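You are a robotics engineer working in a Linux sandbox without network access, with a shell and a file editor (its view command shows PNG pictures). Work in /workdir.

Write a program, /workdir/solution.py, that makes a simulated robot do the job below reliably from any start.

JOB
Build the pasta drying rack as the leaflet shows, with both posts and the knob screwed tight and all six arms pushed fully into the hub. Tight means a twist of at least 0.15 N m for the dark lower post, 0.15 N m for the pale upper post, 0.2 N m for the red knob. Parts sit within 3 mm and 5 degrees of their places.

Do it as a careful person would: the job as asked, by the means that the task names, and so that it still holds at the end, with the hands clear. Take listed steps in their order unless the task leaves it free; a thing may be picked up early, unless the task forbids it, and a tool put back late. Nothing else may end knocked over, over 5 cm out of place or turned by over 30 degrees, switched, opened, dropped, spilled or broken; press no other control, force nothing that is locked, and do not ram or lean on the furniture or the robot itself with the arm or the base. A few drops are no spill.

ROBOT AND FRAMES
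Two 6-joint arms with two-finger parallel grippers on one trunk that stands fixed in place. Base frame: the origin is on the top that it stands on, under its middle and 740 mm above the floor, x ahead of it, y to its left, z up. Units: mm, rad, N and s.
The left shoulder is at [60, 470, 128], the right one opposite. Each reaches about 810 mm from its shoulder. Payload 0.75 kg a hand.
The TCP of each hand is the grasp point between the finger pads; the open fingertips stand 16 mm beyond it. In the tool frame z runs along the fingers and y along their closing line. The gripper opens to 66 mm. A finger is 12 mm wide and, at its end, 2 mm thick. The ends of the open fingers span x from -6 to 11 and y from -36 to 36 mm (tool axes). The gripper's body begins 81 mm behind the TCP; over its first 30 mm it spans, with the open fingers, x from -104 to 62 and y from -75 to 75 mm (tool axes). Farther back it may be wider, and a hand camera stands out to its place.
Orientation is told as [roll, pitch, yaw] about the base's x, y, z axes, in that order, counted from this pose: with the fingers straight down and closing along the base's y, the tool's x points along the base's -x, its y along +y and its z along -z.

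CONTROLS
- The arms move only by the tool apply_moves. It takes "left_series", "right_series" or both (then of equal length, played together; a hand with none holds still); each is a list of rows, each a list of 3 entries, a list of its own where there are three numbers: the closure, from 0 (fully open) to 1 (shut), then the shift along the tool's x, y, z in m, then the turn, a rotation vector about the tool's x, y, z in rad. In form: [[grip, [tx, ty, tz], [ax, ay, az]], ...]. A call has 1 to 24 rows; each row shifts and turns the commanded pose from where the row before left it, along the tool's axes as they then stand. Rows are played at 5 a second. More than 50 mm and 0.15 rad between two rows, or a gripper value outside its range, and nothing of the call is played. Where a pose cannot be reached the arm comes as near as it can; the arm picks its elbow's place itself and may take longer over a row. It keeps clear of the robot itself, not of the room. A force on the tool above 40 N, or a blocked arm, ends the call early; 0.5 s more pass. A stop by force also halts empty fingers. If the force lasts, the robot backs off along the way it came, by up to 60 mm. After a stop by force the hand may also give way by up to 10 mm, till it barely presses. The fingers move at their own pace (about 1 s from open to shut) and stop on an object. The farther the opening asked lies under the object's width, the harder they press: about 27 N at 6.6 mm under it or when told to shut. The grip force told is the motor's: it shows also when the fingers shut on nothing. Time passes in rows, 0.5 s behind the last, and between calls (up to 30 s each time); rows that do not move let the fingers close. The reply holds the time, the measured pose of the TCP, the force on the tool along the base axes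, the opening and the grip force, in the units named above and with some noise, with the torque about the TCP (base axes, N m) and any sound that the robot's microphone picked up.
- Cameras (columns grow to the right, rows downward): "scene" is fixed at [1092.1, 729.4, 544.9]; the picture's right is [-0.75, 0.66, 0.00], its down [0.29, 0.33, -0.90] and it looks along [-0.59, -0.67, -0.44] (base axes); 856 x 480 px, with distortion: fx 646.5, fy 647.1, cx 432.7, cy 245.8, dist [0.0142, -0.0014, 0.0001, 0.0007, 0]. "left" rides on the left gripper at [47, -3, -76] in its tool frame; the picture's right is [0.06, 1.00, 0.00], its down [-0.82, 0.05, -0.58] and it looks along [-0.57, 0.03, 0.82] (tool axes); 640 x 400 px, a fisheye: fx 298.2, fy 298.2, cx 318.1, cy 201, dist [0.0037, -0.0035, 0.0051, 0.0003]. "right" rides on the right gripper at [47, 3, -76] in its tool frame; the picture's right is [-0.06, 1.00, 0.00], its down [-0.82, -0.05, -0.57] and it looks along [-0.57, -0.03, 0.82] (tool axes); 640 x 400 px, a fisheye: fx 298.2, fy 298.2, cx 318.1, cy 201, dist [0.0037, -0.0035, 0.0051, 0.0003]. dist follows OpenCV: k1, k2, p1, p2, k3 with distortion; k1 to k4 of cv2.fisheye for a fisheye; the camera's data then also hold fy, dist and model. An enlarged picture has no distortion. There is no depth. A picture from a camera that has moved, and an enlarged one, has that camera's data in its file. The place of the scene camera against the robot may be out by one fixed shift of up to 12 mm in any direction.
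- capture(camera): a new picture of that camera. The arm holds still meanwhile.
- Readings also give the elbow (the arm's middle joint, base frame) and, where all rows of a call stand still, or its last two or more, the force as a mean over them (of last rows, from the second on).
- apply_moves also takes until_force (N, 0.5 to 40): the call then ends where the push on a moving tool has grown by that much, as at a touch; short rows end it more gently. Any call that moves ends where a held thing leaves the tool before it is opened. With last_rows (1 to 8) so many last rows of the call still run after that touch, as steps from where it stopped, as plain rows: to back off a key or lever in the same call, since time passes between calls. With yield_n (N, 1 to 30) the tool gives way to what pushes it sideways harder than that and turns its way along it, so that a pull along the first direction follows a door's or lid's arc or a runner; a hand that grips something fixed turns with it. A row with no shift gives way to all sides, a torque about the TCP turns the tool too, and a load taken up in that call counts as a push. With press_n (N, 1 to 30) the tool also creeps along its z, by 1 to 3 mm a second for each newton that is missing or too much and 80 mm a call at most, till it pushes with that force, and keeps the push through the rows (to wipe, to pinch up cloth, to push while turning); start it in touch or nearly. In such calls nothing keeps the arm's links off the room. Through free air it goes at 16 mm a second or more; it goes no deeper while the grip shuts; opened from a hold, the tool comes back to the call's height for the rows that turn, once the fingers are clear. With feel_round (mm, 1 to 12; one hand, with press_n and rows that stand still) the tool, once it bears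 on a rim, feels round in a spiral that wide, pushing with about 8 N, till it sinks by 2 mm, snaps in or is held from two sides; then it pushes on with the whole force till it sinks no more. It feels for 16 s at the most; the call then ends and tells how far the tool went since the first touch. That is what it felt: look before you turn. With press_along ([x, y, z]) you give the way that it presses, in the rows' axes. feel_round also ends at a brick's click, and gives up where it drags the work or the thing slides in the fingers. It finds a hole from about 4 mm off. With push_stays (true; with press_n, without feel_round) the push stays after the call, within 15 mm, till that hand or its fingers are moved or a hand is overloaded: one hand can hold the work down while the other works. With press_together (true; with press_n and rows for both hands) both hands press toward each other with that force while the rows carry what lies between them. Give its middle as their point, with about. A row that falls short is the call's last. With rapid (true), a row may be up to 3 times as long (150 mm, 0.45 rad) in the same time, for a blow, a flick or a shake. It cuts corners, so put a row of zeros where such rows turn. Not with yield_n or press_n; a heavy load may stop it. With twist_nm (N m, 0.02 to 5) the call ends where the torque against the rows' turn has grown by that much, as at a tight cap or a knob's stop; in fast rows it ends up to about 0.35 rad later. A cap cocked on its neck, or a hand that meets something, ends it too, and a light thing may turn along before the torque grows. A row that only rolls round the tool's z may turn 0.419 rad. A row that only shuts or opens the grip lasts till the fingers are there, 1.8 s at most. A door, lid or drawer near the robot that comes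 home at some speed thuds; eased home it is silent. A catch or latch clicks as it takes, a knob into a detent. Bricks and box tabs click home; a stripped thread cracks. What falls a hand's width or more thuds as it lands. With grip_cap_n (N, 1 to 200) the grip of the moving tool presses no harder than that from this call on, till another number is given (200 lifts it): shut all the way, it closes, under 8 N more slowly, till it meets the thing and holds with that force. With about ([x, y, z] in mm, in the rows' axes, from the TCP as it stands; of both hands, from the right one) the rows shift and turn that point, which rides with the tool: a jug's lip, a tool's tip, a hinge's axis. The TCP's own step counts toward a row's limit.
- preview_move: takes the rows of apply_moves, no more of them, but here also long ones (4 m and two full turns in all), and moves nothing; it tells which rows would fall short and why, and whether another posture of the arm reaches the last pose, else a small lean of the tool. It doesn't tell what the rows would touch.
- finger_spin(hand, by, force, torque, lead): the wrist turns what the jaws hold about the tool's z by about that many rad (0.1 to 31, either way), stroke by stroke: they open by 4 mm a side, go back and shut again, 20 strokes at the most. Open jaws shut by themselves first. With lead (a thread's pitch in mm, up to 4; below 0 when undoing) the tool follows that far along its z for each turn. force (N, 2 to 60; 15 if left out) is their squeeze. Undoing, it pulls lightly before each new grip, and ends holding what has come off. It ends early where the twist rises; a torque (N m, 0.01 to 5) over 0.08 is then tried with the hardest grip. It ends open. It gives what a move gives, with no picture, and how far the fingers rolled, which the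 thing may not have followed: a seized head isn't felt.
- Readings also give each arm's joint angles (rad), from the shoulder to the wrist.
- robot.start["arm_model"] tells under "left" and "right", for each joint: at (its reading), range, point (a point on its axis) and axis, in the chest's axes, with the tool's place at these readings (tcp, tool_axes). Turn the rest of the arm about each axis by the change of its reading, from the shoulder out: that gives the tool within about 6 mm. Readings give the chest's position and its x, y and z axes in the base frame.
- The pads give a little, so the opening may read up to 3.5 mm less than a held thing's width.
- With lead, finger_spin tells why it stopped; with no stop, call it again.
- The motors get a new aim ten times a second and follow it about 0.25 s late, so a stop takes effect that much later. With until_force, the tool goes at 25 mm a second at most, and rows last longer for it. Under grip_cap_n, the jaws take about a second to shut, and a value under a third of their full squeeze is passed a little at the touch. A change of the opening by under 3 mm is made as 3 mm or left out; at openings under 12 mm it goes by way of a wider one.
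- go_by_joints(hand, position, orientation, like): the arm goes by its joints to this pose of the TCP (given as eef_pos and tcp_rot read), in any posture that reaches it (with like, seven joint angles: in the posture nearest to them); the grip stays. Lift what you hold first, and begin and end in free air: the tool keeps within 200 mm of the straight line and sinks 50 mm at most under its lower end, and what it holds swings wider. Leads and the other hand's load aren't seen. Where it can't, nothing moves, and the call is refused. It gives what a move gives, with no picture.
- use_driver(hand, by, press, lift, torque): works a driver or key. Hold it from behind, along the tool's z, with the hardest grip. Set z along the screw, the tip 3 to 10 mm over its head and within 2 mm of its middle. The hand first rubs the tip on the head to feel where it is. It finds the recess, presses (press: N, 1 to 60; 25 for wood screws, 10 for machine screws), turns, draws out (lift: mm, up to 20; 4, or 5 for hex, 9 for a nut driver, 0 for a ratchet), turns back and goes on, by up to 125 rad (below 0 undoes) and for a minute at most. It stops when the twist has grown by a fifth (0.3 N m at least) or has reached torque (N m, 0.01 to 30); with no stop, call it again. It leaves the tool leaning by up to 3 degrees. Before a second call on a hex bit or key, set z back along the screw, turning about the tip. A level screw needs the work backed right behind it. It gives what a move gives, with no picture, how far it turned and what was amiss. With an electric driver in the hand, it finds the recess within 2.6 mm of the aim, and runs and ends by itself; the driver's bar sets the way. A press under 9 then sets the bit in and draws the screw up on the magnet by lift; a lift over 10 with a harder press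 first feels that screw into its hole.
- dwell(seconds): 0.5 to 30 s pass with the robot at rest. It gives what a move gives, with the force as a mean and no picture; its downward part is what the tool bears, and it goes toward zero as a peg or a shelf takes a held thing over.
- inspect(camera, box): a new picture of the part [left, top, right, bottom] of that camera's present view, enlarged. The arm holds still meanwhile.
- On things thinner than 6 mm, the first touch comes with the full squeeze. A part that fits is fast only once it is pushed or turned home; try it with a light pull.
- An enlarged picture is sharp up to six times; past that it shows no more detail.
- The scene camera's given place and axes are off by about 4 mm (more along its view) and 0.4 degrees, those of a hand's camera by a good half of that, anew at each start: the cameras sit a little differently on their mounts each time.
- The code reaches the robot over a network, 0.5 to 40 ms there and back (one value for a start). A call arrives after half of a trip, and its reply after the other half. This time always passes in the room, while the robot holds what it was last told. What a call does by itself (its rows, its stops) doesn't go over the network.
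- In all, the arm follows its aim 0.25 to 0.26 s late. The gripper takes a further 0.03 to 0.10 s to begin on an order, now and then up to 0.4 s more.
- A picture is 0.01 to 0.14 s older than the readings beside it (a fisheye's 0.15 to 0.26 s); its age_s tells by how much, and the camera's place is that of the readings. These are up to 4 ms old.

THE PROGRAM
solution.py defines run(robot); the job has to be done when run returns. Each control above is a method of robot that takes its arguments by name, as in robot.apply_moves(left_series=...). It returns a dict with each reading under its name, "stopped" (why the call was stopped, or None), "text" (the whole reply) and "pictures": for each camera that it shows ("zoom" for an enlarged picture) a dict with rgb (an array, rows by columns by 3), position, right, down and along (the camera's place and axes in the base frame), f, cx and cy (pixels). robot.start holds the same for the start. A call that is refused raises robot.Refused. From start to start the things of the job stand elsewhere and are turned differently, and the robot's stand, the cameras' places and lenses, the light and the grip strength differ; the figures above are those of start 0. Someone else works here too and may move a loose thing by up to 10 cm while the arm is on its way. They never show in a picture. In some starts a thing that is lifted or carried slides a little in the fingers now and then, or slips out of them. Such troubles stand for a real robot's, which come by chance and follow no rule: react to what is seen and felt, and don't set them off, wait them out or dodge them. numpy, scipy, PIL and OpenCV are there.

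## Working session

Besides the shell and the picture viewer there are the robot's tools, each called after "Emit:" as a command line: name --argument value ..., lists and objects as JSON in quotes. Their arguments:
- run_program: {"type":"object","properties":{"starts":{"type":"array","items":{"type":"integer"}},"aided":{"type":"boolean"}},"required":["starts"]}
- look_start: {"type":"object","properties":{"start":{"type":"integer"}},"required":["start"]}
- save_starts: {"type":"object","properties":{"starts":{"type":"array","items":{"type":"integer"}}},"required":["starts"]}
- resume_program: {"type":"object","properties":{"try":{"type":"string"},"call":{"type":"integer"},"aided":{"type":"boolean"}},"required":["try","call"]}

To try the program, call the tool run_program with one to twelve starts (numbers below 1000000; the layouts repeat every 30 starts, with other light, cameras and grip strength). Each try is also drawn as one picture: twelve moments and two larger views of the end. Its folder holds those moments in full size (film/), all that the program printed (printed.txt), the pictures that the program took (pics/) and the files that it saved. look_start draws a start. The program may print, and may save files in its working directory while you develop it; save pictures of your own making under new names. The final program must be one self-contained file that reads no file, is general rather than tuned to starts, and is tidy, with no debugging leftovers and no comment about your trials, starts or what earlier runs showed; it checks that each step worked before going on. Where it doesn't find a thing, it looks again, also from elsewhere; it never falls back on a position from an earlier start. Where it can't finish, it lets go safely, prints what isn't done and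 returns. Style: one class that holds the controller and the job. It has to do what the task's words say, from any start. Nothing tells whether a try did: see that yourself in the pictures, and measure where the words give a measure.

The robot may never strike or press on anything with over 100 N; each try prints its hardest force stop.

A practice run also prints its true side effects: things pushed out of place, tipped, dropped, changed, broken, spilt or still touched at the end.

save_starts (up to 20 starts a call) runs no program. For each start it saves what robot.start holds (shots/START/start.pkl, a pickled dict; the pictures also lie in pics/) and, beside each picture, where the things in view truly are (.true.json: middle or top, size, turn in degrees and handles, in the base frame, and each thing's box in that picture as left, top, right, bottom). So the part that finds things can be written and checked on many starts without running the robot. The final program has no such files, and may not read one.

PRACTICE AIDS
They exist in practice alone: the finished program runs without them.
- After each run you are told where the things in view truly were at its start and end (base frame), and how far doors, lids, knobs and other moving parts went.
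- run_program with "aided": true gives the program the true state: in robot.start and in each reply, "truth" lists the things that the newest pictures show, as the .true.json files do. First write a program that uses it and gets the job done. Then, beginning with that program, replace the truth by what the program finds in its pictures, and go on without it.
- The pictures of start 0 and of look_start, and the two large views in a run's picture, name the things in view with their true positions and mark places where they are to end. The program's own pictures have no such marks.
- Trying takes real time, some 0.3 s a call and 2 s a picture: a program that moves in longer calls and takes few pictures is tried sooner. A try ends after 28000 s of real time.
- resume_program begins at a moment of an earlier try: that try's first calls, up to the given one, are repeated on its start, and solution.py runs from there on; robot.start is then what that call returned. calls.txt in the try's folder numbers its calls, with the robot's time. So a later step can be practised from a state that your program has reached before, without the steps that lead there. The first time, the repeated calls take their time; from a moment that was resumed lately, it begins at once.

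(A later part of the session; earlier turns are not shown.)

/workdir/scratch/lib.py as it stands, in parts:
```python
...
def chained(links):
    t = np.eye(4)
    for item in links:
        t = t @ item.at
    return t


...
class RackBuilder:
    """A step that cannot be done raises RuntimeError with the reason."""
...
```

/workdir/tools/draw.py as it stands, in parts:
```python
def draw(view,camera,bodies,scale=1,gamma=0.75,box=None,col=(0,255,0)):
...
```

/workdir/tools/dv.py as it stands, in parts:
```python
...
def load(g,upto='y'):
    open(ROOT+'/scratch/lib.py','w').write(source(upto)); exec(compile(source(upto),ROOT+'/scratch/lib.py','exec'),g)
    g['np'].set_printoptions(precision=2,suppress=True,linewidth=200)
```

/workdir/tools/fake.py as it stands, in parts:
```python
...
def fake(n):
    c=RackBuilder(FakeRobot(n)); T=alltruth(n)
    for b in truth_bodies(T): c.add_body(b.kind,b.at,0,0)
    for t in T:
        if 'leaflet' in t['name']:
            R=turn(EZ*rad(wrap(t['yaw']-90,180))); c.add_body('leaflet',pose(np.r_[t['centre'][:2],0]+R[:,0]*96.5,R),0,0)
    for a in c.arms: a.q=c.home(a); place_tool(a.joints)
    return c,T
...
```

```bash
cd /workdir && cat src/g_find.py src/k_robot.py
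```

```text
# ---------------------------------------------------------------- finding things on the table

# The stretch of the table (x from, x to, y to either side) in which each kind is sought.
GROUNDS = {"foot": (330, 680, 280), "tray": (400, 640, 480), "leaflet": (220, 380, 240)}
TABLE = (170, 674, 476)


def resting_poses(kind):
    """The poses in which a thing can rest on the table, with its middle over the origin."""
    low, high, _ = SPAN[kind]
    if kind in ("tray", "leaflet"):
        return [pose(r=turn(EZ * rad(a))) for a in (range(-42, 43, 6) if kind == "tray" else range(-20, 21, 4))]
    spins = [turn(EZ * rad(a)) for a in (range(0, 60, 15) if kind == "hub" else [0])]
    poses = [pose(r=r) for r in spins if kind != "arm"]
    if kind in ("knob", "hub"):
        poses += [pose(EZ * high, r @ DOWN) for r in spins]
    if kind != "foot":
        height, step = {"dark": (16.5, 12), "pale": (14.2, 10), "knob": (17, 30), "hub": (30, 20), "arm": (6, 6)}[kind]
        for way in (heading(rad(a)) for a in range(0, 180 if kind == "arm" else 360, step)):
            poses.append(pose(EZ * height - way * (low + high) / 2, frame(way, EZ)))
    return poses


def floor_under(bodies, point):
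    return max([TRAY_FLOOR for b in bodies if b.kind == "tray" and tray_distance(apply(inv(b.at), point)) < 0], default=0.0)


def allow_for_rest(body, shift):
    """Makes a newly found thing as unsure as its way of resting leaves it."""
    upright = abs(body.at[2, 2]) > 0.9
    spin = 0 if upright and body.kind not in ("hub", "tray", "leaflet") else 5
    lift = 5.0 if not upright else 0.8 if body.kind == "leaflet" else 0.3
    blur(body.links[-1], (shift, shift, lift), (lift, lift, spin), about=middle(body))


def unclaimed(view, kind, known):
    """The chance of a kind's colour at each pixel, but for where known things of that colour or the leaflet are."""
    chance, camera = view.chance[COLOUR_OF[kind]].copy(), chained(view.links)
    for body in known:
        if COLOUR_OF[body.kind] == COLOUR_OF[kind] or body.kind == "leaflet":
            edge = apply(body.at, outline(body.kind, apply(inv(body.at), camera[:3, 3]), 6.0).point)
            if (unit(edge - camera[:3, 3]) @ camera[:3, 2]).min() > 0.1:
                hull = cv2.convexHull(project(view, camera, edge).round().astype(np.int32))
                cv2.fillConvexPoly(chance, hull, 0.15)
    return chance


def sweep(view, kind, known):
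    """Lays a kind's outline, in each resting pose, wherever a view shows its colour. Returns (score, pose) pairs."""
    camera, chance = chained(view.links), unclaimed(view, kind, known)
    start, end, side = GROUNDS.get(kind, TABLE)
    cell, step = 56.0, 0.8 * min(THICKNESS[kind], 10)
    shifts = np.mgrid[-cell / 2:cell / 2:step, -cell / 2:cell / 2:step, 0:1].reshape(3, -1).T
    poses, found = resting_poses(kind), []
    for place in np.mgrid[start:end + cell / 2:cell, -side:side + cell / 2:cell, 0:1].reshape(3, -1).T:
        place = place + EZ * floor_under(known, place) * (kind not in GROUNDS)
        centres = project(view, camera, place + shifts + EZ * 15)
        tinted = sample(chance, centres) * in_picture(view, centres) > 0.5
        if unit(place - camera[:3, 3]) @ camera[:3, 2] < 0.4 or tinted.sum() * step ** 2 < 130:
            continue
        for at in (shifted(rest, place) for rest in poses):
            body = part(kind, link(at))
            seen = visible_outline(view, body, [body], 9.0)
            if seen is None or seen.share < 0.3:
                continue
            seen = thinned(seen, 40)
            world = apply(at, seen.point)
            pixel = project(view, camera, world)
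            slopes = [(project(view, camera, world + 14 * e) - project(view, camera, world - 14 * e)) / 28 for e in (EX, EY)]
            at_shifts = pixel + np.tensordot(shifts[:, :2], np.array(slopes), 1)
            depth = seen.normal * max(0.6 * min(THICKNESS[kind], 10) * seen.scale, 1.5)
            gain = (sample(chance, at_shifts - depth) - sample(chance, at_shifts + depth)) * in_picture(view, at_shifts)
            score = gain.sum(1) / max(len(pixel), 20)
            found.append((score.max(), shifted(at, shifts[score.argmax()])))
    return [pair for pair in found if pair[0] > 0.18]


def guesses(views, kind, known, count):
    """The likeliest different poses of a thing of this kind."""
    best = []
    for _, at in sorted((pair for view in views for pair in sweep(view, kind, known)), key=lambda pair: -pair[0]):
        if len(best) < count and all(norm(at[:3, 3] - old[:3, 3]) > min(0.5 * bound(kind), 25) or at[:3, 2] @ old[:3, 2] < 0.85
                                     for old in best):
            best.append(at)
    return best


def colour_gain(view, body, known):
    """By how much a body's colour is likelier just within its outline than just beyond, and over how many points."""
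    seen = visible_outline(view, body, [body, *known])
    if seen is None:
        return 0.0, 0
    use = seen.rim & (seen.material != "steel")
    depth = seen.normal[use] * max(2.5 * seen.scale, 2.0)
    within, beyond = (material_chance(view, seen.material[use], seen.pixel[use] + side * depth) for side in (-1, 1))
    return float((within - beyond).sum()), use.sum()

# ---------------------------------------------------------------- the controller and the job

FULL_OPENING = 66.0
FRICTION_BAND, SAG = rad([0.1, 0.95, 0.35, 0.1, 0.22, 0.1]), rad([0, -1.0, -0.2, 0, -0.1, 0])


class RackBuilder:
    """A step that cannot be done raises RuntimeError with the reason."""

    def __init__(self, robot):
        self.robot, self.belief = robot, make_belief()
        self.parts, self.fixtures, self.rack = [], [], []
        self.arms = self.left, self.right = [make_arm(name, robot.start) for name in ("left", "right")]
        for arm, other in zip(self.arms, self.arms[::-1]):
            arm.other, arm.load, arm.asked = other, None, FULL_OPENING
            arm.lead = SAG.copy()
            arm.joints = link(np.eye(4), self.belief, arm)
            self.belief.covariance[arm.joints.index, arm.joints.index] = np.diag(np.r_[JOINT_ERROR, JOINT_WANDER] ** 2)
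        self.note_readings(robot.start)
        self.scene = self.make_camera("scene", [], np.eye(4), 9.0, 0.4)
        for arm in self.arms:
            arm.aim, arm.last_seen = arm.q.copy(), arm.q.copy()
            arm.camera = self.make_camera(arm.name, [arm.joints], arm.read, 2.5, 0.25)
        things = [part(kind, link(np.eye(4), self.belief))
                  for kind in ["foot", "dark", "pale", "hub", "knob", "leaflet"] + ["tray"] * 2 + ["arm"] * 6]
        self.foot, self.dark, self.pale, self.hub, self.knob, self.leaflet = things[:6]
        self.trays, self.dowels = things[6:8], things[8:]

    # ------------------------------------------------------------ talking to the robot

    def call(self, name, **arguments):
        reply = getattr(self.robot, name)(**arguments)
        if "left_eef_pos" in reply:
            self.note_readings(reply)
        return reply

    def note_readings(self, reply):
        """The joint angles are told coarsely, so they are refined from the told pose of the tool."""
        for arm in self.arms:
            axes = Rotation.from_euler("xyz", reply[arm.name + "_tcp_rot"]).as_matrix() @ DOWN
            arm.read = pose(reply[arm.name + "_eef_pos"], axes)
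            q = np.array(reply[arm.name + "_joint angles"])[JOINTS] * arm.sign
            slope, coarse = jacobian(arm, q), forward(arm, q)
            weight = np.r_[np.full(3, 1 / 0.15), np.full(3, 1 / 0.0006)]
            miss = np.r_[arm.read[:3, 3] - coarse[:3, 3], rotvec(axes @ coarse[:3, :3].T)]
            rows = slope * weight[:, None]
            arm.q = q + np.linalg.solve(rows.T @ rows + np.eye(6) / 0.0005 ** 2, rows.T @ (miss * weight))
            arm.force = np.array(reply.get(arm.name + "_mean force", reply[arm.name + "_ft_force"]))
            arm.torque = np.array(reply[arm.name + "_torque"])
            arm.opening, arm.squeeze = reply[arm.name + "_opening"], reply[arm.name + "_grasp_force"]
            place_tool(arm.joints)
        self.place_parts()

    def place_parts(self):
        for body in self.parts + self.fixtures:
            body.at = chained(body.links)

    def play(self, paths, **options):
        """Plays a row for each set of joint aims in paths, a list of (arm, aims); returns why it stopped, or None."""
        count = max(len(path) for _, path in paths)
        paths = [(arm, list(path) + [path[-1]] * (count - len(path))) for arm, path in paths]
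        for first in range(0, count, 24):
            series = {}
            for arm, path in paths:
                rows, before = [], forward(arm, arm.aim)
                for q in path[first:first + 24]:
                    after = forward(arm, q)
                    step = inv(before) @ after
                    rows.append([1 - arm.asked / FULL_OPENING, (step[:3, 3] / 1000).tolist(), rotvec(step).tolist()])
                    before, arm.aim = after, np.array(q)
                series[arm.name + "_series"] = rows
            reply = self.call("apply_moves", **series, **options)
            if reply["stopped"]:
                for arm, _ in paths:
                    arm.aim = arm.q.copy()
                return reply["stopped"]
        return None

    def set_fingers(self, arm, opening):
        arm.asked = float(np.clip(opening, 0, FULL_OPENING))
        self.play([(arm, [arm.aim])])

    def take_bearings(self, arm):
        """Gives the arm an absolute aim, since rows only count from the last one."""
        aim = arm.q + arm.lead
        tool = forward(arm, aim)
        self.call("go_by_joints", hand=arm.name, position=tool[:3, 3].tolist(),
                  orientation=Rotation.from_matrix(tool[:3, :3] @ DOWN).as_euler("xyz").tolist(),
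                  like=np.insert(aim * arm.sign, 2, 0.0).tolist())
        arm.aim = aim

    # ------------------------------------------------------------ moving soft joints exactly

    @staticmethod
    def paced(arm, q, waypoints, stride):
        """Joint angles from q through the waypoints, at most stride mm apart and within a row's turn."""
        rows = []
        for goal in waypoints:
            tools = [forward(arm, q + (goal - q) * s) for s in np.linspace(0, 1, 5)]
            shift = max(norm(b[:3, 3] - a[:3, 3]) for a, b in zip(tools, tools[1:])) * 4
            angle = max(norm(rotvec(inv(a) @ b)) for a, b in zip(tools, tools[1:])) * 4
            n = int(max(1, np.ceil(shift / stride), np.ceil(angle / min(0.135, stride / 100))))
            rows += [q + (goal - q) * (i + 1) / n for i in range(n)]
            q = goal
        return rows

    def glide(self, moves, stride=30.0, **options):
        """Takes the readings through waypoints, given as a list of (arm, waypoints). Each joint's aim leads it by its
        friction, and by an offset that is learnt from where the joints come to rest."""
        paths, lessons = [], []
        for arm, waypoints in moves:
            aims, q, way = [], arm.q, np.zeros(6)
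            for goal in self.paced(arm, q, waypoints, stride):
                way = np.where(np.abs(goal - q) > 2e-4, np.sign(goal - q), way)
                aims.append(goal + arm.lead + way * FRICTION_BAND)
                q = goal
            paths.append((arm, self.paced(arm, arm.aim, aims, 45.0) + [aims[-1]] * 2
                          + [aims[-1] - 0.7 * way * FRICTION_BAND]))
            lessons.append((arm, q, np.abs(way) * np.where(np.abs(q - arm.q) > 0.05, 0.6, 0.45)))
        stopped = self.play(paths, **options)
        for arm, goal, gain in lessons if not stopped else ():
            arm.lead = arm.lead + gain * np.clip(goal - arm.q, -0.02, 0.02)
        return stopped

    def settle(self, arm, tool, within=0.9, point=(0, 0, 0)):
        """Corrects the arm till a point of the tool lies within so many mm of its goal, with the tool about true.
        As each joint that moves adds some scatter, only those that matter are moved."""
        marks = point + np.array([np.zeros(3), -50 * EZ, 30 * EX])
        goal = self.solved(arm, tool)
        for attempt in range(8):
            misses = apply(tool, marks) - apply(arm.joints.at, marks)
            miss = max(norm(misses[0]), 1.4 * norm(misses[1:] - misses[0], axis=1).max())
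            if miss < within or attempt == 7:
                return miss
            slope = jacobian(arm, arm.q)
            slope[:3] += np.cross(slope[3:].T, arm.joints.at[:3, :3] @ point).T
            slope[3:] *= 70
            wanted, best = slope @ (goal - arm.q), None
            for chosen in (np.flatnonzero([mask >> j & 1 for j in range(6)]) for mask in range(1, 64)):
                step = np.zeros(6)
                step[chosen] = np.linalg.lstsq(slope[:, chosen], wanted, rcond=None)[0]
                cost = norm(slope @ step - wanted) ** 2 + 0.04 * len(chosen) + (norm(arm.q + step - goal) / 0.02) ** 2
                best = (cost, step) if best is None or cost < best[0] else best
            if self.glide([(arm, [arm.q + best[1]])], 10.0):
                raise RuntimeError(f"the {arm.name} arm was stopped")

    @staticmethod
    def solved(arm, tool):
        q, cost = joints_for(arm, tool)
        if not np.isfinite(cost).all():
            raise RuntimeError(f"the {arm.name} arm cannot reach its goal")
        return q

    def line(self, arm, tool):
        """Joint waypoints that take the tool straight to a pose."""
        start = arm.joints.at
        count = int(norm(tool[:3, 3] - start[:3, 3]) / 8 + norm(rotvec(inv(start) @ tool)) / 0.08) + 1
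        return list(self.solved(arm, np.array([blend(start, tool, (i + 1) / count) for i in range(count)])))

    def slide(self, arm, tool, stride=10.0, within=None, point=(0, 0, 0)):
        if self.glide([(arm, self.line(arm, tool))], stride):
            raise RuntimeError(f"the {arm.name} arm was stopped")
        if within:
            self.settle(arm, tool, within, point)

    # ------------------------------------------------------------ keeping clear of things

    def clearances(self, arm, postures, opening=None, load=None, without=()):
        """For each posture the least room (mm) that the arm and its load, given as (kind, hold), have."""
        clouds, margins = zip(*(arm_points(arm, q, arm.opening if opening is None else opening) for q in postures))
        points, margin = np.array(clouds), margins[0]
        if load is not None:
            carried = apply(load[1], skin(load[0]))
            points = np.concatenate([points, [apply(true_pose(arm, q), carried) for q in postures]], axis=1)
            margin = np.r_[margin, np.zeros(len(carried))]
        room = points[..., 2].copy()
        for body in self.parts + self.fixtures:
            if body is not arm.load and not any(body is b for b in without):
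                near = norm(points - middle(body), axis=-1) < bound(body.kind) + 90
                room[near] = np.minimum(room[near], distance(body, points[near]))
        others, other_margin = arm_points(arm.other, arm.other.q, arm.other.opening)
        for keep in (other_margin < 20, other_margin >= 20):
            gap = cKDTree(others[keep]).query(points, distance_upper_bound=130)[0]
            room = np.minimum(room, gap - other_margin[keep].max())
        return (room - margin).min(1)

    @staticmethod
    def raised(arm, q, height, inward=0.0):
        """The posture with the tool that much higher, and drawn in as far as the arm's reach demands."""
        tool = shifted(forward(arm, q), EZ * height)
        back = -heading(q[0])
        for step in np.arange(inward, inward + 300, 15):
            lifted, spare = inverse(arm, shifted(tool, back * step))
            if spare > 6 or height == inward == 0:
                break
        lifted[3::2] = q[3::2] + wrap(lifted[3::2] - q[3::2])
        return np.clip(lifted, arm.limits[:, 0] + 0.06, arm.limits[:, 1] - 0.06)

    def route(self, arm, goal, room=16.0):
        """Joint waypoints to the goal that keep clear of everything, or None."""
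        load = arm.load and (arm.load.kind, arm.load.links[-1].at)
        ends = self.clearances(arm, [arm.q, goal], load=load)
        lifts = [(0, 0), (40, 0), (90, 0), (160, 0), (60, 90), (230, 40), (150, 150), (300, 120)]
        pairs = sorted(((a, b) for a in lifts for b in lifts), key=lambda pair: sum(pair[0]) + sum(pair[1]))
        for between in ([], [self.home(arm)]):
            for first, last in pairs:
                way = [self.raised(arm, arm.q, *first), *between, self.raised(arm, goal, *last), goal]
                way = [q for q, before in zip(way, [arm.q] + way) if np.abs(q - before).max() > 1e-5] or [goal]
                postures = self.paced(arm, arm.q, way, 18.0)
                places = np.array([forward(arm, q)[:3, 3] for q in [arm.q] + postures])
                gone = np.cumsum(norm(np.diff(places, axis=0), axis=1))
                needed = np.minimum(room, np.minimum(ends[0] + 0.2 * gone, ends[1] + 0.2 * (gone[-1] - gone)) - 1.5)
                if all((self.clearances(arm, postures[k::3], load=load) >= needed[k::3]).all()
                       for k in range(min(3, len(postures)))):
                    return way
        return None

    def travel(self, arm, goal, room=16.0):
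        way = self.route(arm, goal, room)
        if way is None:
            raise RuntimeError(f"the {arm.name} arm finds no free way")
        if self.glide([(arm, way)], 25.0 if arm.load else 36.0):
            raise RuntimeError(f"the {arm.name} arm was stopped on its way")

    @staticmethod
    def home(arm):
        return inverse(arm, pose([290, 520 * arm.side, 250], turn(-EY * rad(10)) @ DOWN))[0]

    def park(self, arm):
        if np.abs(arm.q - self.home(arm)).max() > 0.08:
            self.travel(arm, self.home(arm))
```

```bash
cd /workdir && cat src/l_look.py src/n_handle.py tools/hooks.py tools/fake.py tools/draw.py tools/dv.py tools/build.py exp/common.py
```

```text
    # ------------------------------------------------------------ looking

    def make_camera(self, name, carriers, carrier_pose, shift, tilt):
        lens = make_view(self.robot.start["pictures"][name])
        mount = link(inv(carrier_pose) @ lens.told, self.belief)
        blur(mount, shift, tilt)
        return Record(name=name, links=carriers + [mount], lens=lens, table=table_colour(lens))

    def picture(self, camera, points=None, border=6.0):
        """A camera's whole picture, or an enlarged one of the points with a border (mm); None if they are out of it."""
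        if points is None:
            view = make_view(self.call("capture", camera=camera.name)["pictures"][camera.name])
            if camera.table is None:
                camera.table = table_colour(view)
        else:
            box = self.box_round(camera, points, border)
            if box is None:
                return None
            view = make_view(self.call("inspect", camera=camera.name, box=box)["pictures"]["zoom"])
        view.links = camera.links
        return read_picture(view, self.scene.table if camera.table is None else camera.table)

    @staticmethod
    def box_round(camera, points, border):
        lens, at = camera.lens, chained(camera.links)
        pixels = project(lens, at, points)
        shown = in_picture(lens, pixels) & (unit(points - at[:3, 3]) @ at[:3, 2] > 0.55)
        if shown.mean() < 0.15:
            return None
        size = np.array(lens.rgb.shape[1::-1], float)
        low, high = pixels[shown].min(0), pixels[shown].max(0)
        extent = high - low + 2 * border * lens.focal / np.median(norm(points[shown] - at[:3, 3], axis=1))
        if lens.model == "fisheye":
            extent = np.full(2, np.clip(extent.max(), 100, 340))
        else:
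            extent = size * np.clip((extent / size).max(), 1 / 6, 1)
        corner = np.clip((low + high - extent) / 2, 0, size - extent)
        return np.r_[corner, corner + extent].round().astype(int).tolist()

    def look(self, bodies, views):
        """Fits the bodies to the views, leaving out those that the views contradict; returns those that were seen."""
        for arm in self.arms:
            let_wander(arm.joints, 0.95 * np.exp(-norm((arm.q - arm.last_seen) * [1, 1, 1, 1, 1, 0.3]) / 0.7))
            arm.last_seen = arm.q.copy()
        for camera in (self.scene, self.left.camera, self.right.camera):
            blur(camera.links[-1], 0.04, 0.005)
        views, bodies = [view for view in views if view is not None], list(bodies)
        state = snapshot(self.belief)
        while bodies and views:
            fit(self.belief, views, bodies, self.parts + self.fixtures)
            doubted = [b for b in bodies if not confirmed(b) and b.support[:, 1].max() >= 14]
            if not doubted:
                return [b for b in bodies if confirmed(b)]
            worst = min(doubted, key=lambda b: b.support[:, 0].sum() / b.support[:, 1].sum())
            bodies = [b for b in bodies if b is not worst]
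            restore(self.belief, state)
            self.place_parts()
        return []

    def sees(self, body, views, with_them=()):
        return any(b is body for b in self.look([body, *with_them], views))

    def calibrate_mount(self, arm):
        """The fingertips in the hand's own picture tell where its camera sits."""
        fingers = [part("finger", arm.joints, link(pose([0, side * arm.opening / 2, 0], np.diag([1, side, 1]))))
                   for side in (-1, 1)]
        tips = np.vstack([apply(finger.at, FINGERTIP) for finger in fingers])
        return len(self.look(fingers, [self.picture(arm.camera, tips)])) == 2

    def find(self, body, swept, others=(), tries=8):
        """Seeks a thing wherever it may rest in the swept views; the other views help to check it."""
        self.forget(body)
        known, views = self.parts + self.fixtures, [view for view in [*swept, *others] if view is not None]
        state, best = snapshot(self.belief), (0.0, None)
        for at in guesses([view for view in swept if view is not None], body.kind, known, tries):
            reset(body.links[0], at)
            body.at = at
            allow_for_rest(body, 10.0)
            fit(self.belief, views, [body], known)
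            good, shown = body.support.sum(0)
            gain, points = np.sum([colour_gain(view, body, known) for view in views], axis=0)
            score = good / (shown + 10) * gain / (points + 10)
            free = all(distance(other, middle(body)) > 2 for other in known if other.kind != "tray" or body.kind == "tray")
            if confirmed(body) and free and good > 0.5 * shown and score > max(best[0], 0.35):
                best = (score, snapshot(self.belief))
            restore(self.belief, state)
            self.place_parts()
        if best[1] is not None:
            restore(self.belief, best[1])
            self.remember(body)
        body.score = best[0]
        return best[1] is not None

    def remember(self, body):
        (self.parts if body.kind in NAMES else self.fixtures).append(body)
        self.place_parts()

    def forget(self, body):
        body.links = body.links[-1:]
        self.parts, self.fixtures = ([b for b in things if b is not body] for things in (self.parts, self.fixtures))

    def knows(self, body):
        return any(b is body for b in self.parts + self.fixtures)

    def add_body(self, kind, at, shift, tilt):
        body = part(kind, link(at, self.belief))
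        blur(body.links[0], shift, tilt)
        self.remember(body)
        return body

    def lookouts(self, arm):
        """Postures from which a hand's camera overlooks its half of the table."""
        places = [(340, 420, 250, 0, -10), (410, 300, 235, -60, -12), (500, 470, 220, -120, 12), (400, 400, 215, 45, 0)]
        return [inverse(arm, pose([x, y * arm.side, z], turn(EZ * rad(yaw * arm.side)) @ turn(EY * rad(pitch)) @ DOWN))[0]
                for x, y, z, yaw, pitch in places]

    def far_views(self):
        """The scene camera's enlarged pictures of the whole table."""
        return [self.picture(self.scene, np.array([[x, y, z] for x in (300, 690) for y in stretch for z in (0, 110)], float))
                for stretch in ((130, 480), (-170, 170), (-480, -130))]

    def survey(self):
        """Finds everything on the table. Seeing the same things from all sides also tells each arm's errors."""
        for arm in self.arms:
            self.take_bearings(arm)
            self.calibrate_mount(arm)
            self.park(arm)
        whole, far = self.picture(self.scene), self.far_views()
        landmarks = [self.foot, *self.trays, self.leaflet]
        for body in landmarks:
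            self.find(body, [whole], far)
        for arm in self.arms:
            for index, q in enumerate(self.lookouts(arm)):
                self.travel(arm, q)
                view = self.picture(arm.camera)
                self.look([b for b in self.parts + self.fixtures if b.kind != "arm" or index > 1], [view])
                for body in landmarks + [self.dark, self.hub, self.knob, self.pale] * (index > 0):
                    if not self.knows(body):
                        self.find(body, [view], far)
                for tray in (b for b in self.trays if index == 1 and self.knows(b) and b.at[1, 3] * arm.side > 0):
                    self.lay_dowels(tray, [view, *far])
            self.park(arm)

    def lay_dowels(self, tray, views):
        """Expects a wooden arm in each of a tray's cradles."""
        dowels = [b for b in self.dowels if not self.knows(b)][:3]
        for x, dowel in zip(CRADLES_X, dowels):
            reset(dowel.links[0], pose([x, 0, CRADLE_Z], frame(EY, EZ)))
            blur(dowel.links[0], (1.0, 5.0, 0.3), (0.2, 0.2, 0.7))
            dowel.links = tray.links + dowel.links
            self.remember(dowel)
        self.look(dowels, views)

    # ------------------------------------------------------------ taking and setting down

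    def plan_grasp(self, arm, body, coaxial, goals, goal_costs=0.0, without=()):
        """The easiest free grasp of a part that also brings it to one of the goal poses, or None."""
        options = grasps(body, coaxial)
        if not options:
            return None
        poses, widths, costs = (np.array(column) for column in zip(*options))
        tools = body.at @ poses
        costs = costs + np.max([joints_for(arm, t)[1] for t in (tools, backed(tools, 45), lifted(tools, 25))], axis=0)
        usable = np.flatnonzero(np.isfinite(costs))
        if not len(usable):
            return None
        ends = goals[None] @ poses[usable, None]
        later = np.maximum(joints_for(arm, ends)[1], joints_for(arm, lifted(ends, 15))[1]) + goal_costs
        total = costs[usable] + later.min(1)
        for i in np.argsort(total)[:min(150, np.isfinite(total).sum())]:
            g = usable[i]
            way = joints_for(arm, np.array([backed(tools[g], length) for length in (0, 15, 30, 45)]))[0]
            opening = next((gap for gap in np.minimum(widths[g] + np.array([24, 14]), FULL_OPENING)
                            if self.clearances(arm, way, gap).min() > 1.4), None)
            if opening and self.free_goal(arm, ends[i], later[i], widths[g] + 14, [body, *without], 4) is not None:
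                return Record(arm=arm, pose=poses[g], width=widths[g], opening=opening, cost=total[i])
        return None

    def free_goal(self, arm, tools, costs, opening, without, most=40):
        """The index of the cheapest of the tool poses at which the hand is clear and can draw back, or None."""
        for i in np.argsort(costs)[:min(most, np.isfinite(costs).sum())]:
            way = joints_for(arm, np.array([tools[i], backed(tools[i], 20)]))[0]
            if self.clearances(arm, way, opening, without=without).min() > 2.0:
                return i
        return None

    def near_view(self, arm, *bodies):
        return self.picture(arm.camera, np.vstack([apply(b.at, skin(b.kind)) for b in bodies]), 14.0)

    def far_view(self, *bodies):
        return self.picture(self.scene, np.vstack([apply(b.at, skin(b.kind)) for b in bodies]), 14.0)

    def unsettle(self, body, shift, turn_by):
        """Allows for a loose part having been shifted and turned on what it rests on."""
        lying = abs(body.at[2, 2]) < 0.9
        blur(body.links[-1], (shift, shift, 0.1), (0.1, 0.1, turn_by * (lying or body.kind == "hub")), about=middle(body))

    def pick(self, body, grasp):
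        """Takes a part and lifts it; tells whether it is held."""
        arm = grasp.arm
        arm.asked = grasp.opening
        self.travel(arm, self.solved(arm, backed(body.at @ grasp.pose, 45)))
        for gap, doubt in ((14, 4.0), (0, 1.0)):
            self.unsettle(body, doubt, doubt)
            if not self.sees(body, [self.near_view(arm, body)]):
                self.unsettle(body, 5.0, 3.0)
                if not self.sees(body, [self.picture(arm.camera), self.far_view(body)]):
                    self.slide(arm, backed(arm.joints.at, 45 - 2 * gap))
                    return False
            self.slide(arm, backed(body.at @ grasp.pose, gap), 8.0, 1.2)
        self.set_fingers(arm, 0.0)
        if not grasp.width - 5 < arm.opening < grasp.width + 3:
            self.set_fingers(arm, grasp.opening)
            self.slide(arm, backed(arm.joints.at, 45))
            return False
        self.attach(arm, body)
        return True

    def attach(self, arm, body):
        """The closing fingers centre a part between them and turn its axis parallel to the pads."""
        hold, own = inv(arm.joints.at) @ body.at, body.links[-1]
        axis = hold[:3, 2]
        pinched = hold[:3, 3] - axis * (hold[:3, 3] @ axis)
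        hold = shifted(turned(hold, swing(axis, unit(axis * [1, 0, 1])), pinched), -EY * pinched[1])
        reset(own, hold)
        blur(own, (1.2, 0.4, 1.2), (1.0, 2.0, 1.0), about=np.zeros(3))
        body.links, arm.load = [arm.joints, own], body
        self.place_parts()

    def holds(self, arm):
        return arm.load is not None and arm.opening > 5.0

    def release(self, arm, opening, parent=None):
        """Opens the fingers; the part stays where it is, on its own or as a part of the parent."""
        body, own = arm.load, arm.load.links[-1]
        reset(own, body.at if parent is None else inv(parent.at) @ body.at)
        body.links, arm.load = [own] if parent is None else [*parent.links, own], None
        self.set_fingers(arm, opening)

    def look_at_load(self, arm, with_them=()):
        """Measures how a part sits in the fingers, in which it may have slid."""
        body = arm.load
        for shift, tilt in ((0.7, 1.0), (5.0, 8.0)):
            blur(body.links[-1], (shift, 0.1, shift), (0.2 * tilt, tilt, 0.2 * tilt), about=np.zeros(3))
            if self.sees(body, [self.near_view(arm, body), self.far_view(body)], with_them):
                return True
        return False

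    def put_down(self, arm, goals, goal_costs):
        """Sets the load down at the handiest of the goal poses; tells whether it got there."""
        body, width = arm.load, arm.opening
        if not self.look_at_load(arm):
            return False
        tools = goals @ inv(body.links[-1].at)
        costs = np.maximum(joints_for(arm, tools)[1], joints_for(arm, lifted(tools, 15))[1]) + goal_costs
        best = self.free_goal(arm, tools, costs, width + 14, [body])
        if best is None:
            raise RuntimeError(f"there is no free place for the {NAMES[body.kind]}")
        self.travel(arm, self.solved(arm, lifted(tools[best], 15)))
        if not self.look_at_load(arm):
            return False
        tool = goals[best] @ inv(body.links[-1].at)
        self.slide(arm, lifted(tool, 4), 5.0, 1.2)
        self.lower(arm, lifted(tool, -2.5))
        self.release(arm, width + 18)
        reset(body.links[-1], goals[best])
        self.unsettle(body, 3.0, 4.0)
        self.slide(arm, backed(arm.joints.at, 45), 8.0)
        return True

    def lower(self, arm, tool, stride=2.5):
        """Slides toward a pose that may lie a little beyond a touch, without learning from where that ends."""
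        lead = arm.lead
        self.slide(arm, tool, stride)
        arm.lead = lead
import time,traceback,pickle,os
np.set_printoptions(precision=2,suppress=True,linewidth=220)
LOG=[]; TXT=open('log.txt','w'); BASE=[0]; KEEP_PICS=False; OVERLAY=False
def say(*a):
    print('[%d]'%(len(LOG)+BASE[0]),*[('%.2f'%x if isinstance(x,float) else x) for x in a],file=TXT); TXT.flush()
_call=RackBuilder.call
def call(self,name,**kw):
    r=_call(self,name,**kw)
    d={k:v for k,v in r.items() if k not in('pictures',)}; d['call']=name; d['kw']=kw; d['n']=len(LOG)+1+BASE[0]
    d['aim']=[a.aim.copy() for a in self.arms]; d['q']=[a.q.copy() for a in self.arms]; d['lead']=[a.lead.copy() for a in self.arms]
    if KEEP_PICS: d['pics']=r.get('pictures')
    LOG.append(d); self.reply={k:v for k,v in r.items() if k!='pictures'}
    if r.get('stopped'): say('  STOP',r['stopped'])
    for k in r:
        if 'sound' in k or 'hear' in k: say('  SOUND',k,r[k])
    return r
RackBuilder.call=call
_look=RackBuilder.look
def look(self,bodies,views):
    views=[v for v in views if v is not None]; before=[b.at.copy() for b in bodies]; tools=[a.joints.at.copy() for a in self.arms]
    t=time.time(); r=_look(self,bodies,views); n=len(LOG)+BASE[0]
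    say('  look %.1fs'%(time.time()-t),' '.join('%s%s%s'%(b.kind,'+' if any(b is x for x in r) else '-',getattr(b,'support',np.zeros(0)).astype(int).tolist())+('%s'%(b.at[:3,3]-p[:3,3]).round(1) if len(bodies)<4 else '') for b,p in zip(bodies,before)).replace(', ','/') if len(bodies)<6 else '%d of %d'%(len(r),len(bodies)),'tool',*['%.1f'%norm(a.joints.at[:3,3]-p[:3,3]) for a,p in zip(self.arms,tools)])
    if OVERLAY and views:
        ims=[draw(v,chained(v.links),[b for b in bodies]) for v in views]; ims=[cv2.resize(i,(int(i.shape[1]*560/i.shape[0]),560)) for i in ims]
        cv2.imwrite('look_%04d.jpg'%n,np.hstack(ims),[1,85])
    return r
RackBuilder.look=look
def checkpoint(c,name):
    r=c.robot; c.robot=None; n=len(LOG)+BASE[0]; pickle.dump((n,c.__dict__),open('state_%s.pkl'%name,'wb')); c.robot=r; say('CHECKPOINT',name,n)
def resumed(robot,path):
    c=RackBuilder.__new__(RackBuilder); BASE[0],d=pickle.load(open(path,'rb')); c.__dict__.update(d); c.robot=robot; return c
def truth(c,cam='scene'):
    T=c.call('capture',camera=cam).get('truth',[]); T=T['things'] if isinstance(T,dict) else T
    return T
def tell(c,*words):
    say('truth',[(t['name'],t['centre'],t['yaw'],t['tilt']) for t in truth(c) if any(w in t['name'] for w in words)])
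def run(robot):
    t=time.time()
    try: main(robot)
    except Exception: say(traceback.format_exc()); print(traceback.format_exc()[-300:])
    say('real',time.time()-t); pickle.dump(LOG,open('log.pkl','wb'))
# offline builder with true bodies (no robot)
import pickle,json
class FakeRobot:
    def __init__(s,n): s.start=pickle.load(open(f'/workdir/shots/{n}/start.pkl','rb'))
def fake(n):
    c=RackBuilder(FakeRobot(n)); T=alltruth(n)
    for b in truth_bodies(T): c.add_body(b.kind,b.at,0,0)
    for t in T:
        if 'leaflet' in t['name']:
            R=turn(EZ*rad(wrap(t['yaw']-90,180))); c.add_body('leaflet',pose(np.r_[t['centre'][:2],0]+R[:,0]*96.5,R),0,0)
    for a in c.arms: a.q=c.home(a); place_tool(a.joints)
    return c,T
def get(c,kind): return [b for b in c.parts+c.fixtures if b.kind==kind][0]
def topview(c,extra=(),size=0.42):
    im=np.full((int(800*size),int(1300*size),3),255,'u1'); f=lambda p:(int((650-p[1])*size),int((800-p[0])*size))
    for a in c.arms: cv2.circle(im,f(a.shoulder),int(50*size),(0,0,0),1); cv2.circle(im,f(a.shoulder),int(485*size),(200,200,200),1)
    for b in c.fixtures:
        P=np.array([(-140,-110,0),(140,-110,0),(140,110,0),(-140,110,0)]) if b.kind=='tray' else np.array([(0,-210,0),(0,210,0),(-193,210,0),(-193,-210,0)])
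        cv2.polylines(im,[np.array([f(p) for p in apply(b.at,P)])],True,(200,100,0) if b.kind=='tray' else (0,150,0),1)
    for b in c.parts:
        if b.kind=='arm': cv2.line(im,f(apply(b.at,[0,0,-70])),f(apply(b.at,[0,0,70])),(0,150,220),2)
        else: cv2.circle(im,f(b.at[:3,3]),int(SPAN[b.kind][2]*size),(0,0,200),1)
    for p,col in extra: cv2.circle(im,f(p),2,col,-1)
    return im
def draw(view,camera,bodies,scale=1,gamma=0.75,box=None,col=(0,255,0)):
    im=(255*(view.rgb[:,:,::-1]/255.)**gamma).astype('u1'); im=cv2.resize(im,None,fx=scale,fy=scale,interpolation=cv2.INTER_CUBIC)
    eye=camera[:3,3]
    for b in bodies:
        step=max(0.6,norm(middle(b)-eye)/view.focal[0]*7/scale)
        o=outline(b.kind,apply(inv(b.at),eye),step); P=apply(b.at,o.point); v=~hidden(P,eye,bodies)
        for u,r in zip((project(view,camera,P)[v]+0.5)*scale-0.5,o.rim[v]):
            if np.abs(u).max()<1e4: cv2.circle(im,(int(u[0]*16),int(u[1]*16)),14,col if r else (255,0,255),-1,cv2.LINE_AA,4)
    return im
def truth_bodies(T):
    out=[]
    for t in T:
        c=np.array(t['centre'],float); n=t['name']; y=rad(t['yaw']); k={'marble foot':'foot','six-sided hub':'hub','wooden arm':'arm','dark lower post':'dark','pale upper post':'pale','red knob':'knob','blue parts tray':'tray'}.get(n)
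        if k is None: continue
        if k=='arm': c[2]=23; out.append(part(k,link(pose(c,frame(heading(y),EZ)))))
        elif k=='tray': out.append(part(k,link(pose([c[0],c[1],0],turn(EZ*(y-np.pi/2))))))
        elif t['tilt']<3: out.append(part(k,link(pose([c[0],c[1],t['foot_top_z'][0]],turn(EZ*y)))))
    return out
def alltruth(s):
    th={}
    for c in ['scene','left','right']:
        for t in json.load(open(f'/workdir/shots/{s}/pics/000_{c}.true.json'))['things']: th[(t['name'],tuple(t['centre']))]=t
    return list(th.values())
import json,pickle
# dev helpers: load library + logs
import sys,os,glob,pickle,json
ROOT='/workdir'
def source(upto='z'):
    return '\n'.join(open(f).read() for f in sorted(glob.glob(ROOT+'/src/*.py')) if os.path.basename(f)[0]<=upto)
def load(g,upto='y'):
    open(ROOT+'/scratch/lib.py','w').write(source(upto)); exec(compile(source(upto),ROOT+'/scratch/lib.py','exec'),g)
    g['np'].set_printoptions(precision=2,suppress=True,linewidth=200)
# usage: build.py exp.py [upto]  -> solution.py = library + dev hooks + experiment
import sys; sys.path.insert(0,'/workdir/tools'); import dv
src=dv.source(sys.argv[2] if len(sys.argv)>2 else 'y')
out=src+'\n'+open('/workdir/tools/draw.py').read()+'\n'+open('/workdir/tools/hooks.py').read()+'\n'+open('/workdir/exp/common.py').read()+'\n'+open(sys.argv[1]).read()
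compile(out,'s','exec'); open('/workdir/solution.py','w').write(out)
def from_truth(c,robot,rng=np.random.default_rng(0)):
    T=robot.start['truth']; T=T['things'] if isinstance(T,dict) else T
    for b in truth_bodies(T):
        at=shifted(b.at,np.r_[rng.normal(0,1,2),0])
        c.add_body(b.kind,at,(6,6,0.3),(0.1,0.1,2 if b.kind in('arm','hub','tray') else 0))
    for side in (1,-1):
        D=sorted([b for b in c.parts if b.kind=='arm' and b.at[1,3]*side>0],key=lambda b:b.at[0,3])
        if len(D)==3 and not any(b.kind=='tray' and b.at[1,3]*side>0 for b in c.fixtures):
            x=unit((D[2].at-D[0].at)[:3,3]*[1,1,0]); c.add_body('tray',pose(D[1].at[:3,3]*[1,1,0]-46*x,frame(EZ,x)),(6,6,0.3),(0.1,0.1,2))
    for t in T:
        if 'leaflet' in t['name']:
            R=turn(EZ*rad(wrap(t['yaw']-90,180))); c.add_body('leaflet',pose(np.r_[t['centre'][:2],0]+R[:,0]*96.5,R),0,0)
    return T
def report(c):
    for a in c.arms: say(a.name,'off',np.degrees(a.joints.errors[:6]),'wan',np.degrees(a.joints.errors[6:]),'sd',np.degrees(np.sqrt(np.diag(c.belief.covariance)[a.joints.index][:6])),'mount',a.camera.links[-1].at[:3,3])
def get(c,kind): return [b for b in c.parts if b.kind==kind][0]
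def prelude(robot):
    c=RackBuilder(robot); T=from_truth(c,robot)
    for a in c.arms: c.take_bearings(a); c.calibrate_mount(a); c.park(a)
    things=c.parts+[b for b in c.fixtures if b.kind=='tray']
    V=[c.picture(c.scene,np.array([[x,y,z] for x in(330,690) for y in ys for z in (0,60)],float)) for ys in ((130,450),(-130,130),(-450,-130))]
    c.look(things,V)
    for a in c.arms:
        for q in c.lookouts(a): c.travel(a,q); c.look(things,[c.picture(a.camera)])
        c.park(a)
    report(c); return c

def tt(c,word):
    t=[t for t in truth(c) if word in t['name']]
    return [(x['centre'],x['yaw'],x['tilt'],x['foot_top_z']) for x in t]
def st(c,a,*w): say(*w,'tool',a.joints.at[:3,3],'z',a.joints.at[:3,2],'q6 %.2f'%a.q[5],'F',a.force,'T',a.torque,'open',a.opening,a.squeeze)
```

```bash
cd /workdir && cat exp/e8.py exp/e9.py exp/e10.py exp/e11.py scratch/f2.py scratch/f6.py scratch/f7.py
```

```text
OVERLAY=True
def main(robot):
    c=prelude(robot); checkpoint(c,'cal')
    a=c.right; foot=get(c,'foot')
    dark=get(c,'dark'); g=c.plan_grasp(a,dark,True,spun(lifted(foot.at,24))); say(g.cost,g.opening)
    say(c.pick(dark,g),a.opening); c.slide(a,lifted(a.joints.at,30),5); st(c,a); say(c.look_at_load(a),dark.links[-1].at); tell(c,'dark')
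    tools=spun(lifted(foot.at,24+13+8))@inv(dark.links[-1].at); q,cost=joints_for(a,tools); k=np.where(np.isfinite(cost),np.abs(q[:,5]+2.6),9).argmin()
    c.travel(a,q[k]); say(c.look_at_load(a,[foot]),dark.links[-1].at); tell(c,'dark','foot'); say(dark.at,foot.at); checkpoint(c,'hover')
OVERLAY=True
def main(robot):
    c=resumed(robot,'/workdir/runs/011_start15/state_hover.pkl'); a=c.right; foot=get(c,'foot'); dark=get(c,'dark')
    def goal(z):
        t=pose(apply(foot.at,[0,0,z]),turn(swing(dark.at[:3,2],EZ))@dark.at[:3,:3]); return t@inv(dark.links[-1].at)
    def rel(*w): say(*w,'bottom',dark.at[:3,3]-foot.at[:3,3],'axis',dark.at[:2,2]*57.3,'q6 %.2f'%a.q[5],'F',a.force,'T',a.torque,a.opening)
    c.slide(a,goal(41),5,0.7,dark.links[-1].at[:3,3]); rel('hover')
    c.look_at_load(a,[foot]); rel('seen'); c.settle(a,goal(41),0.7,dark.links[-1].at[:3,3]); rel('settled')
    for z in (38,35,32,29,26,23,20):
        c.lower(a,goal(z)); rel('down',z)
    c.look_at_load(a,[foot]); rel('seen'); say(tt(c,'dark'),tt(c,'foot'))
    checkpoint(c,'seated')
    for k in range(6):
        r=c.play([(a,[a.aim+np.r_[np.zeros(5),0.15*(i+1)] for i in range(6)])]); rel('turn',r); say(tt(c,'dark'))
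    c.look_at_load(a,[foot]); rel('seen'); checkpoint(c,'turned')
OVERLAY=True
def main(robot):
    c=resumed(robot,'/workdir/runs/012_start15/state_turned.pkl'); a=c.right; foot=get(c,'foot'); dark=get(c,'dark')
    def rel(*w): say(*w,'tool',a.joints.at[:3,3]-foot.at[:3,3],'axis',a.joints.at[:2,2]*57.3,'q6 %.3f lag %.3f'%(a.q[5],a.aim[5]-a.q[5]),'F',a.force,'T',a.torque,a.opening)
    def yaws():
        T=truth(c); return [(t['name'][:4],t['yaw'],t['centre']) for t in T if 'dark' in t['name'] or 'foot' in t['name']]
    c.release(a,50,foot); rel('open')
    def spin(to,step,**kw):
        n=int(abs(to-a.aim[5])/step)+1; return c.play([(a,[np.r_[a.aim[:5],x] for x in np.linspace(a.aim[5],to,n+1)[1:]])],**kw)
    for k in range(5):
        spin(-2.8,0.4); 
        blur(dark.links[-1],(0.2,0.2,1.5),(0.3,0.3,0)); c.look([dark,foot],[c.near_view(a,dark),c.far_view(dark)]); say('gap',dark.links[-1].at[:3,3],dark.links[-1].at[:2,2]*57.3)
        c.settle(a,pose(apply(dark.at,[0,0,94]),frame(-EZ,a.joints.at[:3,0])),0.7); rel('back')
        c.set_fingers(a,0); rel('shut'); checkpoint(c,'stroke%d'%k)
        if dark.links[-1].at[2,3]>25.4:
            r=spin(2.8,0.4); rel('turned',r); say(yaws())
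        else:
            for to in np.arange(-2.4,2.81,0.4):
                r=spin(to,0.1); rel('step',r); say(yaws())
            c.set_fingers(a,50); break
        c.set_fingers(a,50)
    blur(dark.links[-1],(0.2,0.2,1.5),(0.3,0.3,0)); c.look([dark,foot],[c.near_view(a,dark),c.far_view(dark)]); say('gap',dark.links[-1].at[:3,3]); checkpoint(c,'end')
KEEP_PICS=True
def main(robot):
    c=RackBuilder(robot)
    for a in c.arms: c.take_bearings(a); c.calibrate_mount(a); c.park(a)
    c.picture(c.scene)
    for ys in ((130,480),(-170,170),(-480,-130)): c.picture(c.scene,np.array([[x,y,z] for x in(300,690) for y in ys for z in (0,110)],float))
    for a in c.arms:
        for q in c.lookouts(a): c.travel(a,q); c.picture(a.camera)
        c.park(a)
import sys,time; sys.path.insert(0,'/workdir/tools'); import dv; dv.load(globals()); exec(open('tools/draw.py').read()); exec(open('tools/fake.py').read())
KEY={'foot':'foot','tray':'tray','leaflet':'leaflet','dark':'dark','hub':'hub','pale':'pale','knob':'knob','arm':'wooden'}
def err(b,T):
    m=middle(b) if b.kind!='leaflet' else apply(b.at,[-96.5,0,133])
    d=min([m-x['centre'] for x in T if KEY[b.kind] in x['name']],key=norm,default=np.full(3,999)); return d
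for n in map(int,sys.argv[1:]):
    L=pickle.load(open(f'runs/014_start{n}/log.pkl','rb')); P=[]; cur={}
    for d in L:
        cur={**cur,**d}
        if d['call'] in('inspect','capture'): P.append(cur)
    c=RackBuilder(FakeRobot(n)); T=alltruth(n); views=[]
    def call(name,**kw):
        d=P.pop(0); assert d['call']==name; c.note_readings(d); return dict(d,pictures=d['pics'])
    c.call=call; c.take_bearings=lambda a:0; c.park=lambda a:0; c.travel=lambda a,q:c.note_readings(P[0]); c.box_round=lambda *a:[0]
    _cm=c.calibrate_mount; c.calibrate_mount=lambda a:(c.note_readings(P[0]),_cm(a))
    _f=c.find; out=[]
    def find(b,sw,*a,**k):
        t=time.time(); r=_f(b,sw,*a,**k)
        if r: out.append('%s@%d %.2f e%.0f z%.1f'%(b.kind,len(P),b.score,norm(err(b,T)),b.at[2,2]))
        return r
    c.find=find; _l=c.look; ims=[]
    def look(bs,vs):
        r=_l(bs,vs)
        if vs[0].model=="fisheye" and len(vs)==1: out.append('[%d/%d]'%(len(r),len(bs))); ims.append(draw(vs[0],chained(vs[0].links),c.parts+c.fixtures))
        return r
    c.look=look; FAR=[]; _fv=c.far_views; c.far_views=lambda:(FAR.append(_fv()),FAR[0])[1]
    t=time.time(); c.survey(); print(n,'%.0fs'%(time.time()-t),' '.join(out))
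    print('    ',len(c.parts+c.fixtures),' '.join('%s%s'%(b.kind[:2],err(b,T).round().astype(int).tolist()) for b in c.parts+c.fixtures).replace(', ',','))
    cv2.imwrite(f'scratch/s{n}.jpg',np.vstack([np.hstack(ims[i:i+2]) for i in range(0,len(ims)-1,2)]))
    res=[]
    for v in FAR[0]:
        for b in c.trays:
            s=visible_outline(v,b,c.parts+c.fixtures)
            if s is not None and len(s.point)>40:
                o,qq=find_edges(s,6); nr=s.point[:,2]<5; res.append('%.1f/%.1f'%tuple(np.median(o[k&(qq>0.3)])/s.scale if (k&(qq>0.3)).any() else 0 for k in (nr,~nr)))
    print('     near/far',res)
# cache states before each survey look
import sys,time,copy; sys.path.insert(0,'/workdir/tools'); import dv; dv.load(globals()); exec(open('tools/draw.py').read()); exec(open('tools/fake.py').read())
for n in map(int,sys.argv[1:]):
    L=pickle.load(open(f'runs/014_start{n}/log.pkl','rb')); P=[]; cur={}
    for d in L:
        cur={**cur,**d}
        if d['call'] in('inspect','capture'): P.append(cur)
    c=RackBuilder(FakeRobot(n)); T=alltruth(n)
    def call(name,**kw):
        d=P.pop(0); c.note_readings(d); return dict(d,pictures=d['pics'])
    c.call=call; c.box_round=lambda *a:[0]
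    for a in c.arms: c.note_readings(P[0]); c.calibrate_mount(a)
    whole,far=c.picture(c.scene),c.far_views(); out=[]
    for b in [c.foot,*c.trays,c.leaflet]: c.find(b,[whole],far); out.append((b.kind,round(b.score,2),b.support.astype(int).tolist()))
    print(n,out)
    del c.call,c.box_round; c.robot=None; pickle.dump((c.__dict__,P,whole,far),open(f'scratch/st{n}.pkl','wb'))
import sys,time,copy; sys.path.insert(0,'/workdir/tools'); import dv; dv.load(globals()); exec(open('tools/draw.py').read()); exec(open('tools/fake.py').read())
ims=[]
for n,k in ((8,0),(10,4)):
    d,P,whole,far=pickle.load(open(f'scratch/st{n}.pkl','rb')); c=RackBuilder.__new__(RackBuilder); c.__dict__.update(d)
    a=c.arms[k//4]; c.note_readings(P[k]); c.call=lambda name,**kw:dict(pictures=P[k]['pics']); v=c.picture(a.camera); B=c.parts+c.fixtures
    row=[draw(v,chained(v.links),B)]; _s=solve; _se=search
    def search(*x):
        r=_se(*x); print('  search',[s.body.kind for s in x[1]],round(r[1],2),r[0][0].slack if r[0] else None); return r
    def solve(*x):
        r=_s(*x); c.place_parts(); row.append(draw(v,chained(v.links),B)); return r
    fit(c.belief,[v],B); solve=_s; search=_se; print([(b.kind,b.support) for b in B],len(row))
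    ims.append(np.hstack([row[i][:330,:520] if n==8 else row[i][:330,120:] for i in (0,1,3)]))
cv2.imwrite('scratch/m.png',np.vstack(ims))
```

View /workdir/start0/pics/000_scene.png

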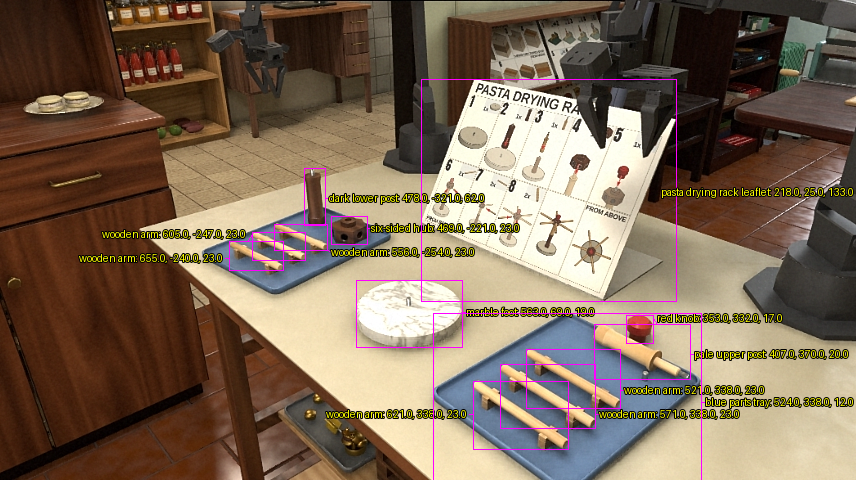

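```bash
cd /workdir && cat > scratch/f8.py <<'E'
import sys,time,copy; sys.path.insert(0,'/workdir/tools'); import dv; dv.load(globals()); exec(open('tools/draw.py').read()); exec(open('tools/fake.py').read())
ims=[]
for n in map(int,sys.argv[1:]):
    d,P,whole,far=pickle.load(open(f'scratch/st{n}.pkl','rb')); c=RackBuilder.__new__(RackBuilder); c.__dict__.update(d)
    B=c.parts+c.fixtures; print(n,[(b.kind,b.support.astype(int).tolist()) for b in B])
    ims.append(np.hstack([draw(far[k],chained(far[k].links),B) for k in (0,2)]))
cv2.imwrite('scratch/m.png',np.vstack(ims))
E
python3 scratch/f8.py 8 10
```

```text
8 [('foot', [[72, 75], [250, 251], [196, 199], [193, 194]]), ('tray', [[23, 62], [45, 148], [37, 81], [0, 0]]), ('tray', [[75, 82], [0, 0], [62, 74], [144, 159]]), ('leaflet', [[53, 109], [26, 26], [28, 46], [12, 26]])]
10 [('foot', [[68, 69], [176, 181], [223, 231], [65, 65]]), ('tray', [[49, 54], [44, 45], [131, 160], [120, 160]]), ('tray', [[20, 68], [44, 146], [6, 57], [0, 0]]), ('leaflet', [[67, 91], [25, 25], [28, 28], [32, 32]])]
```

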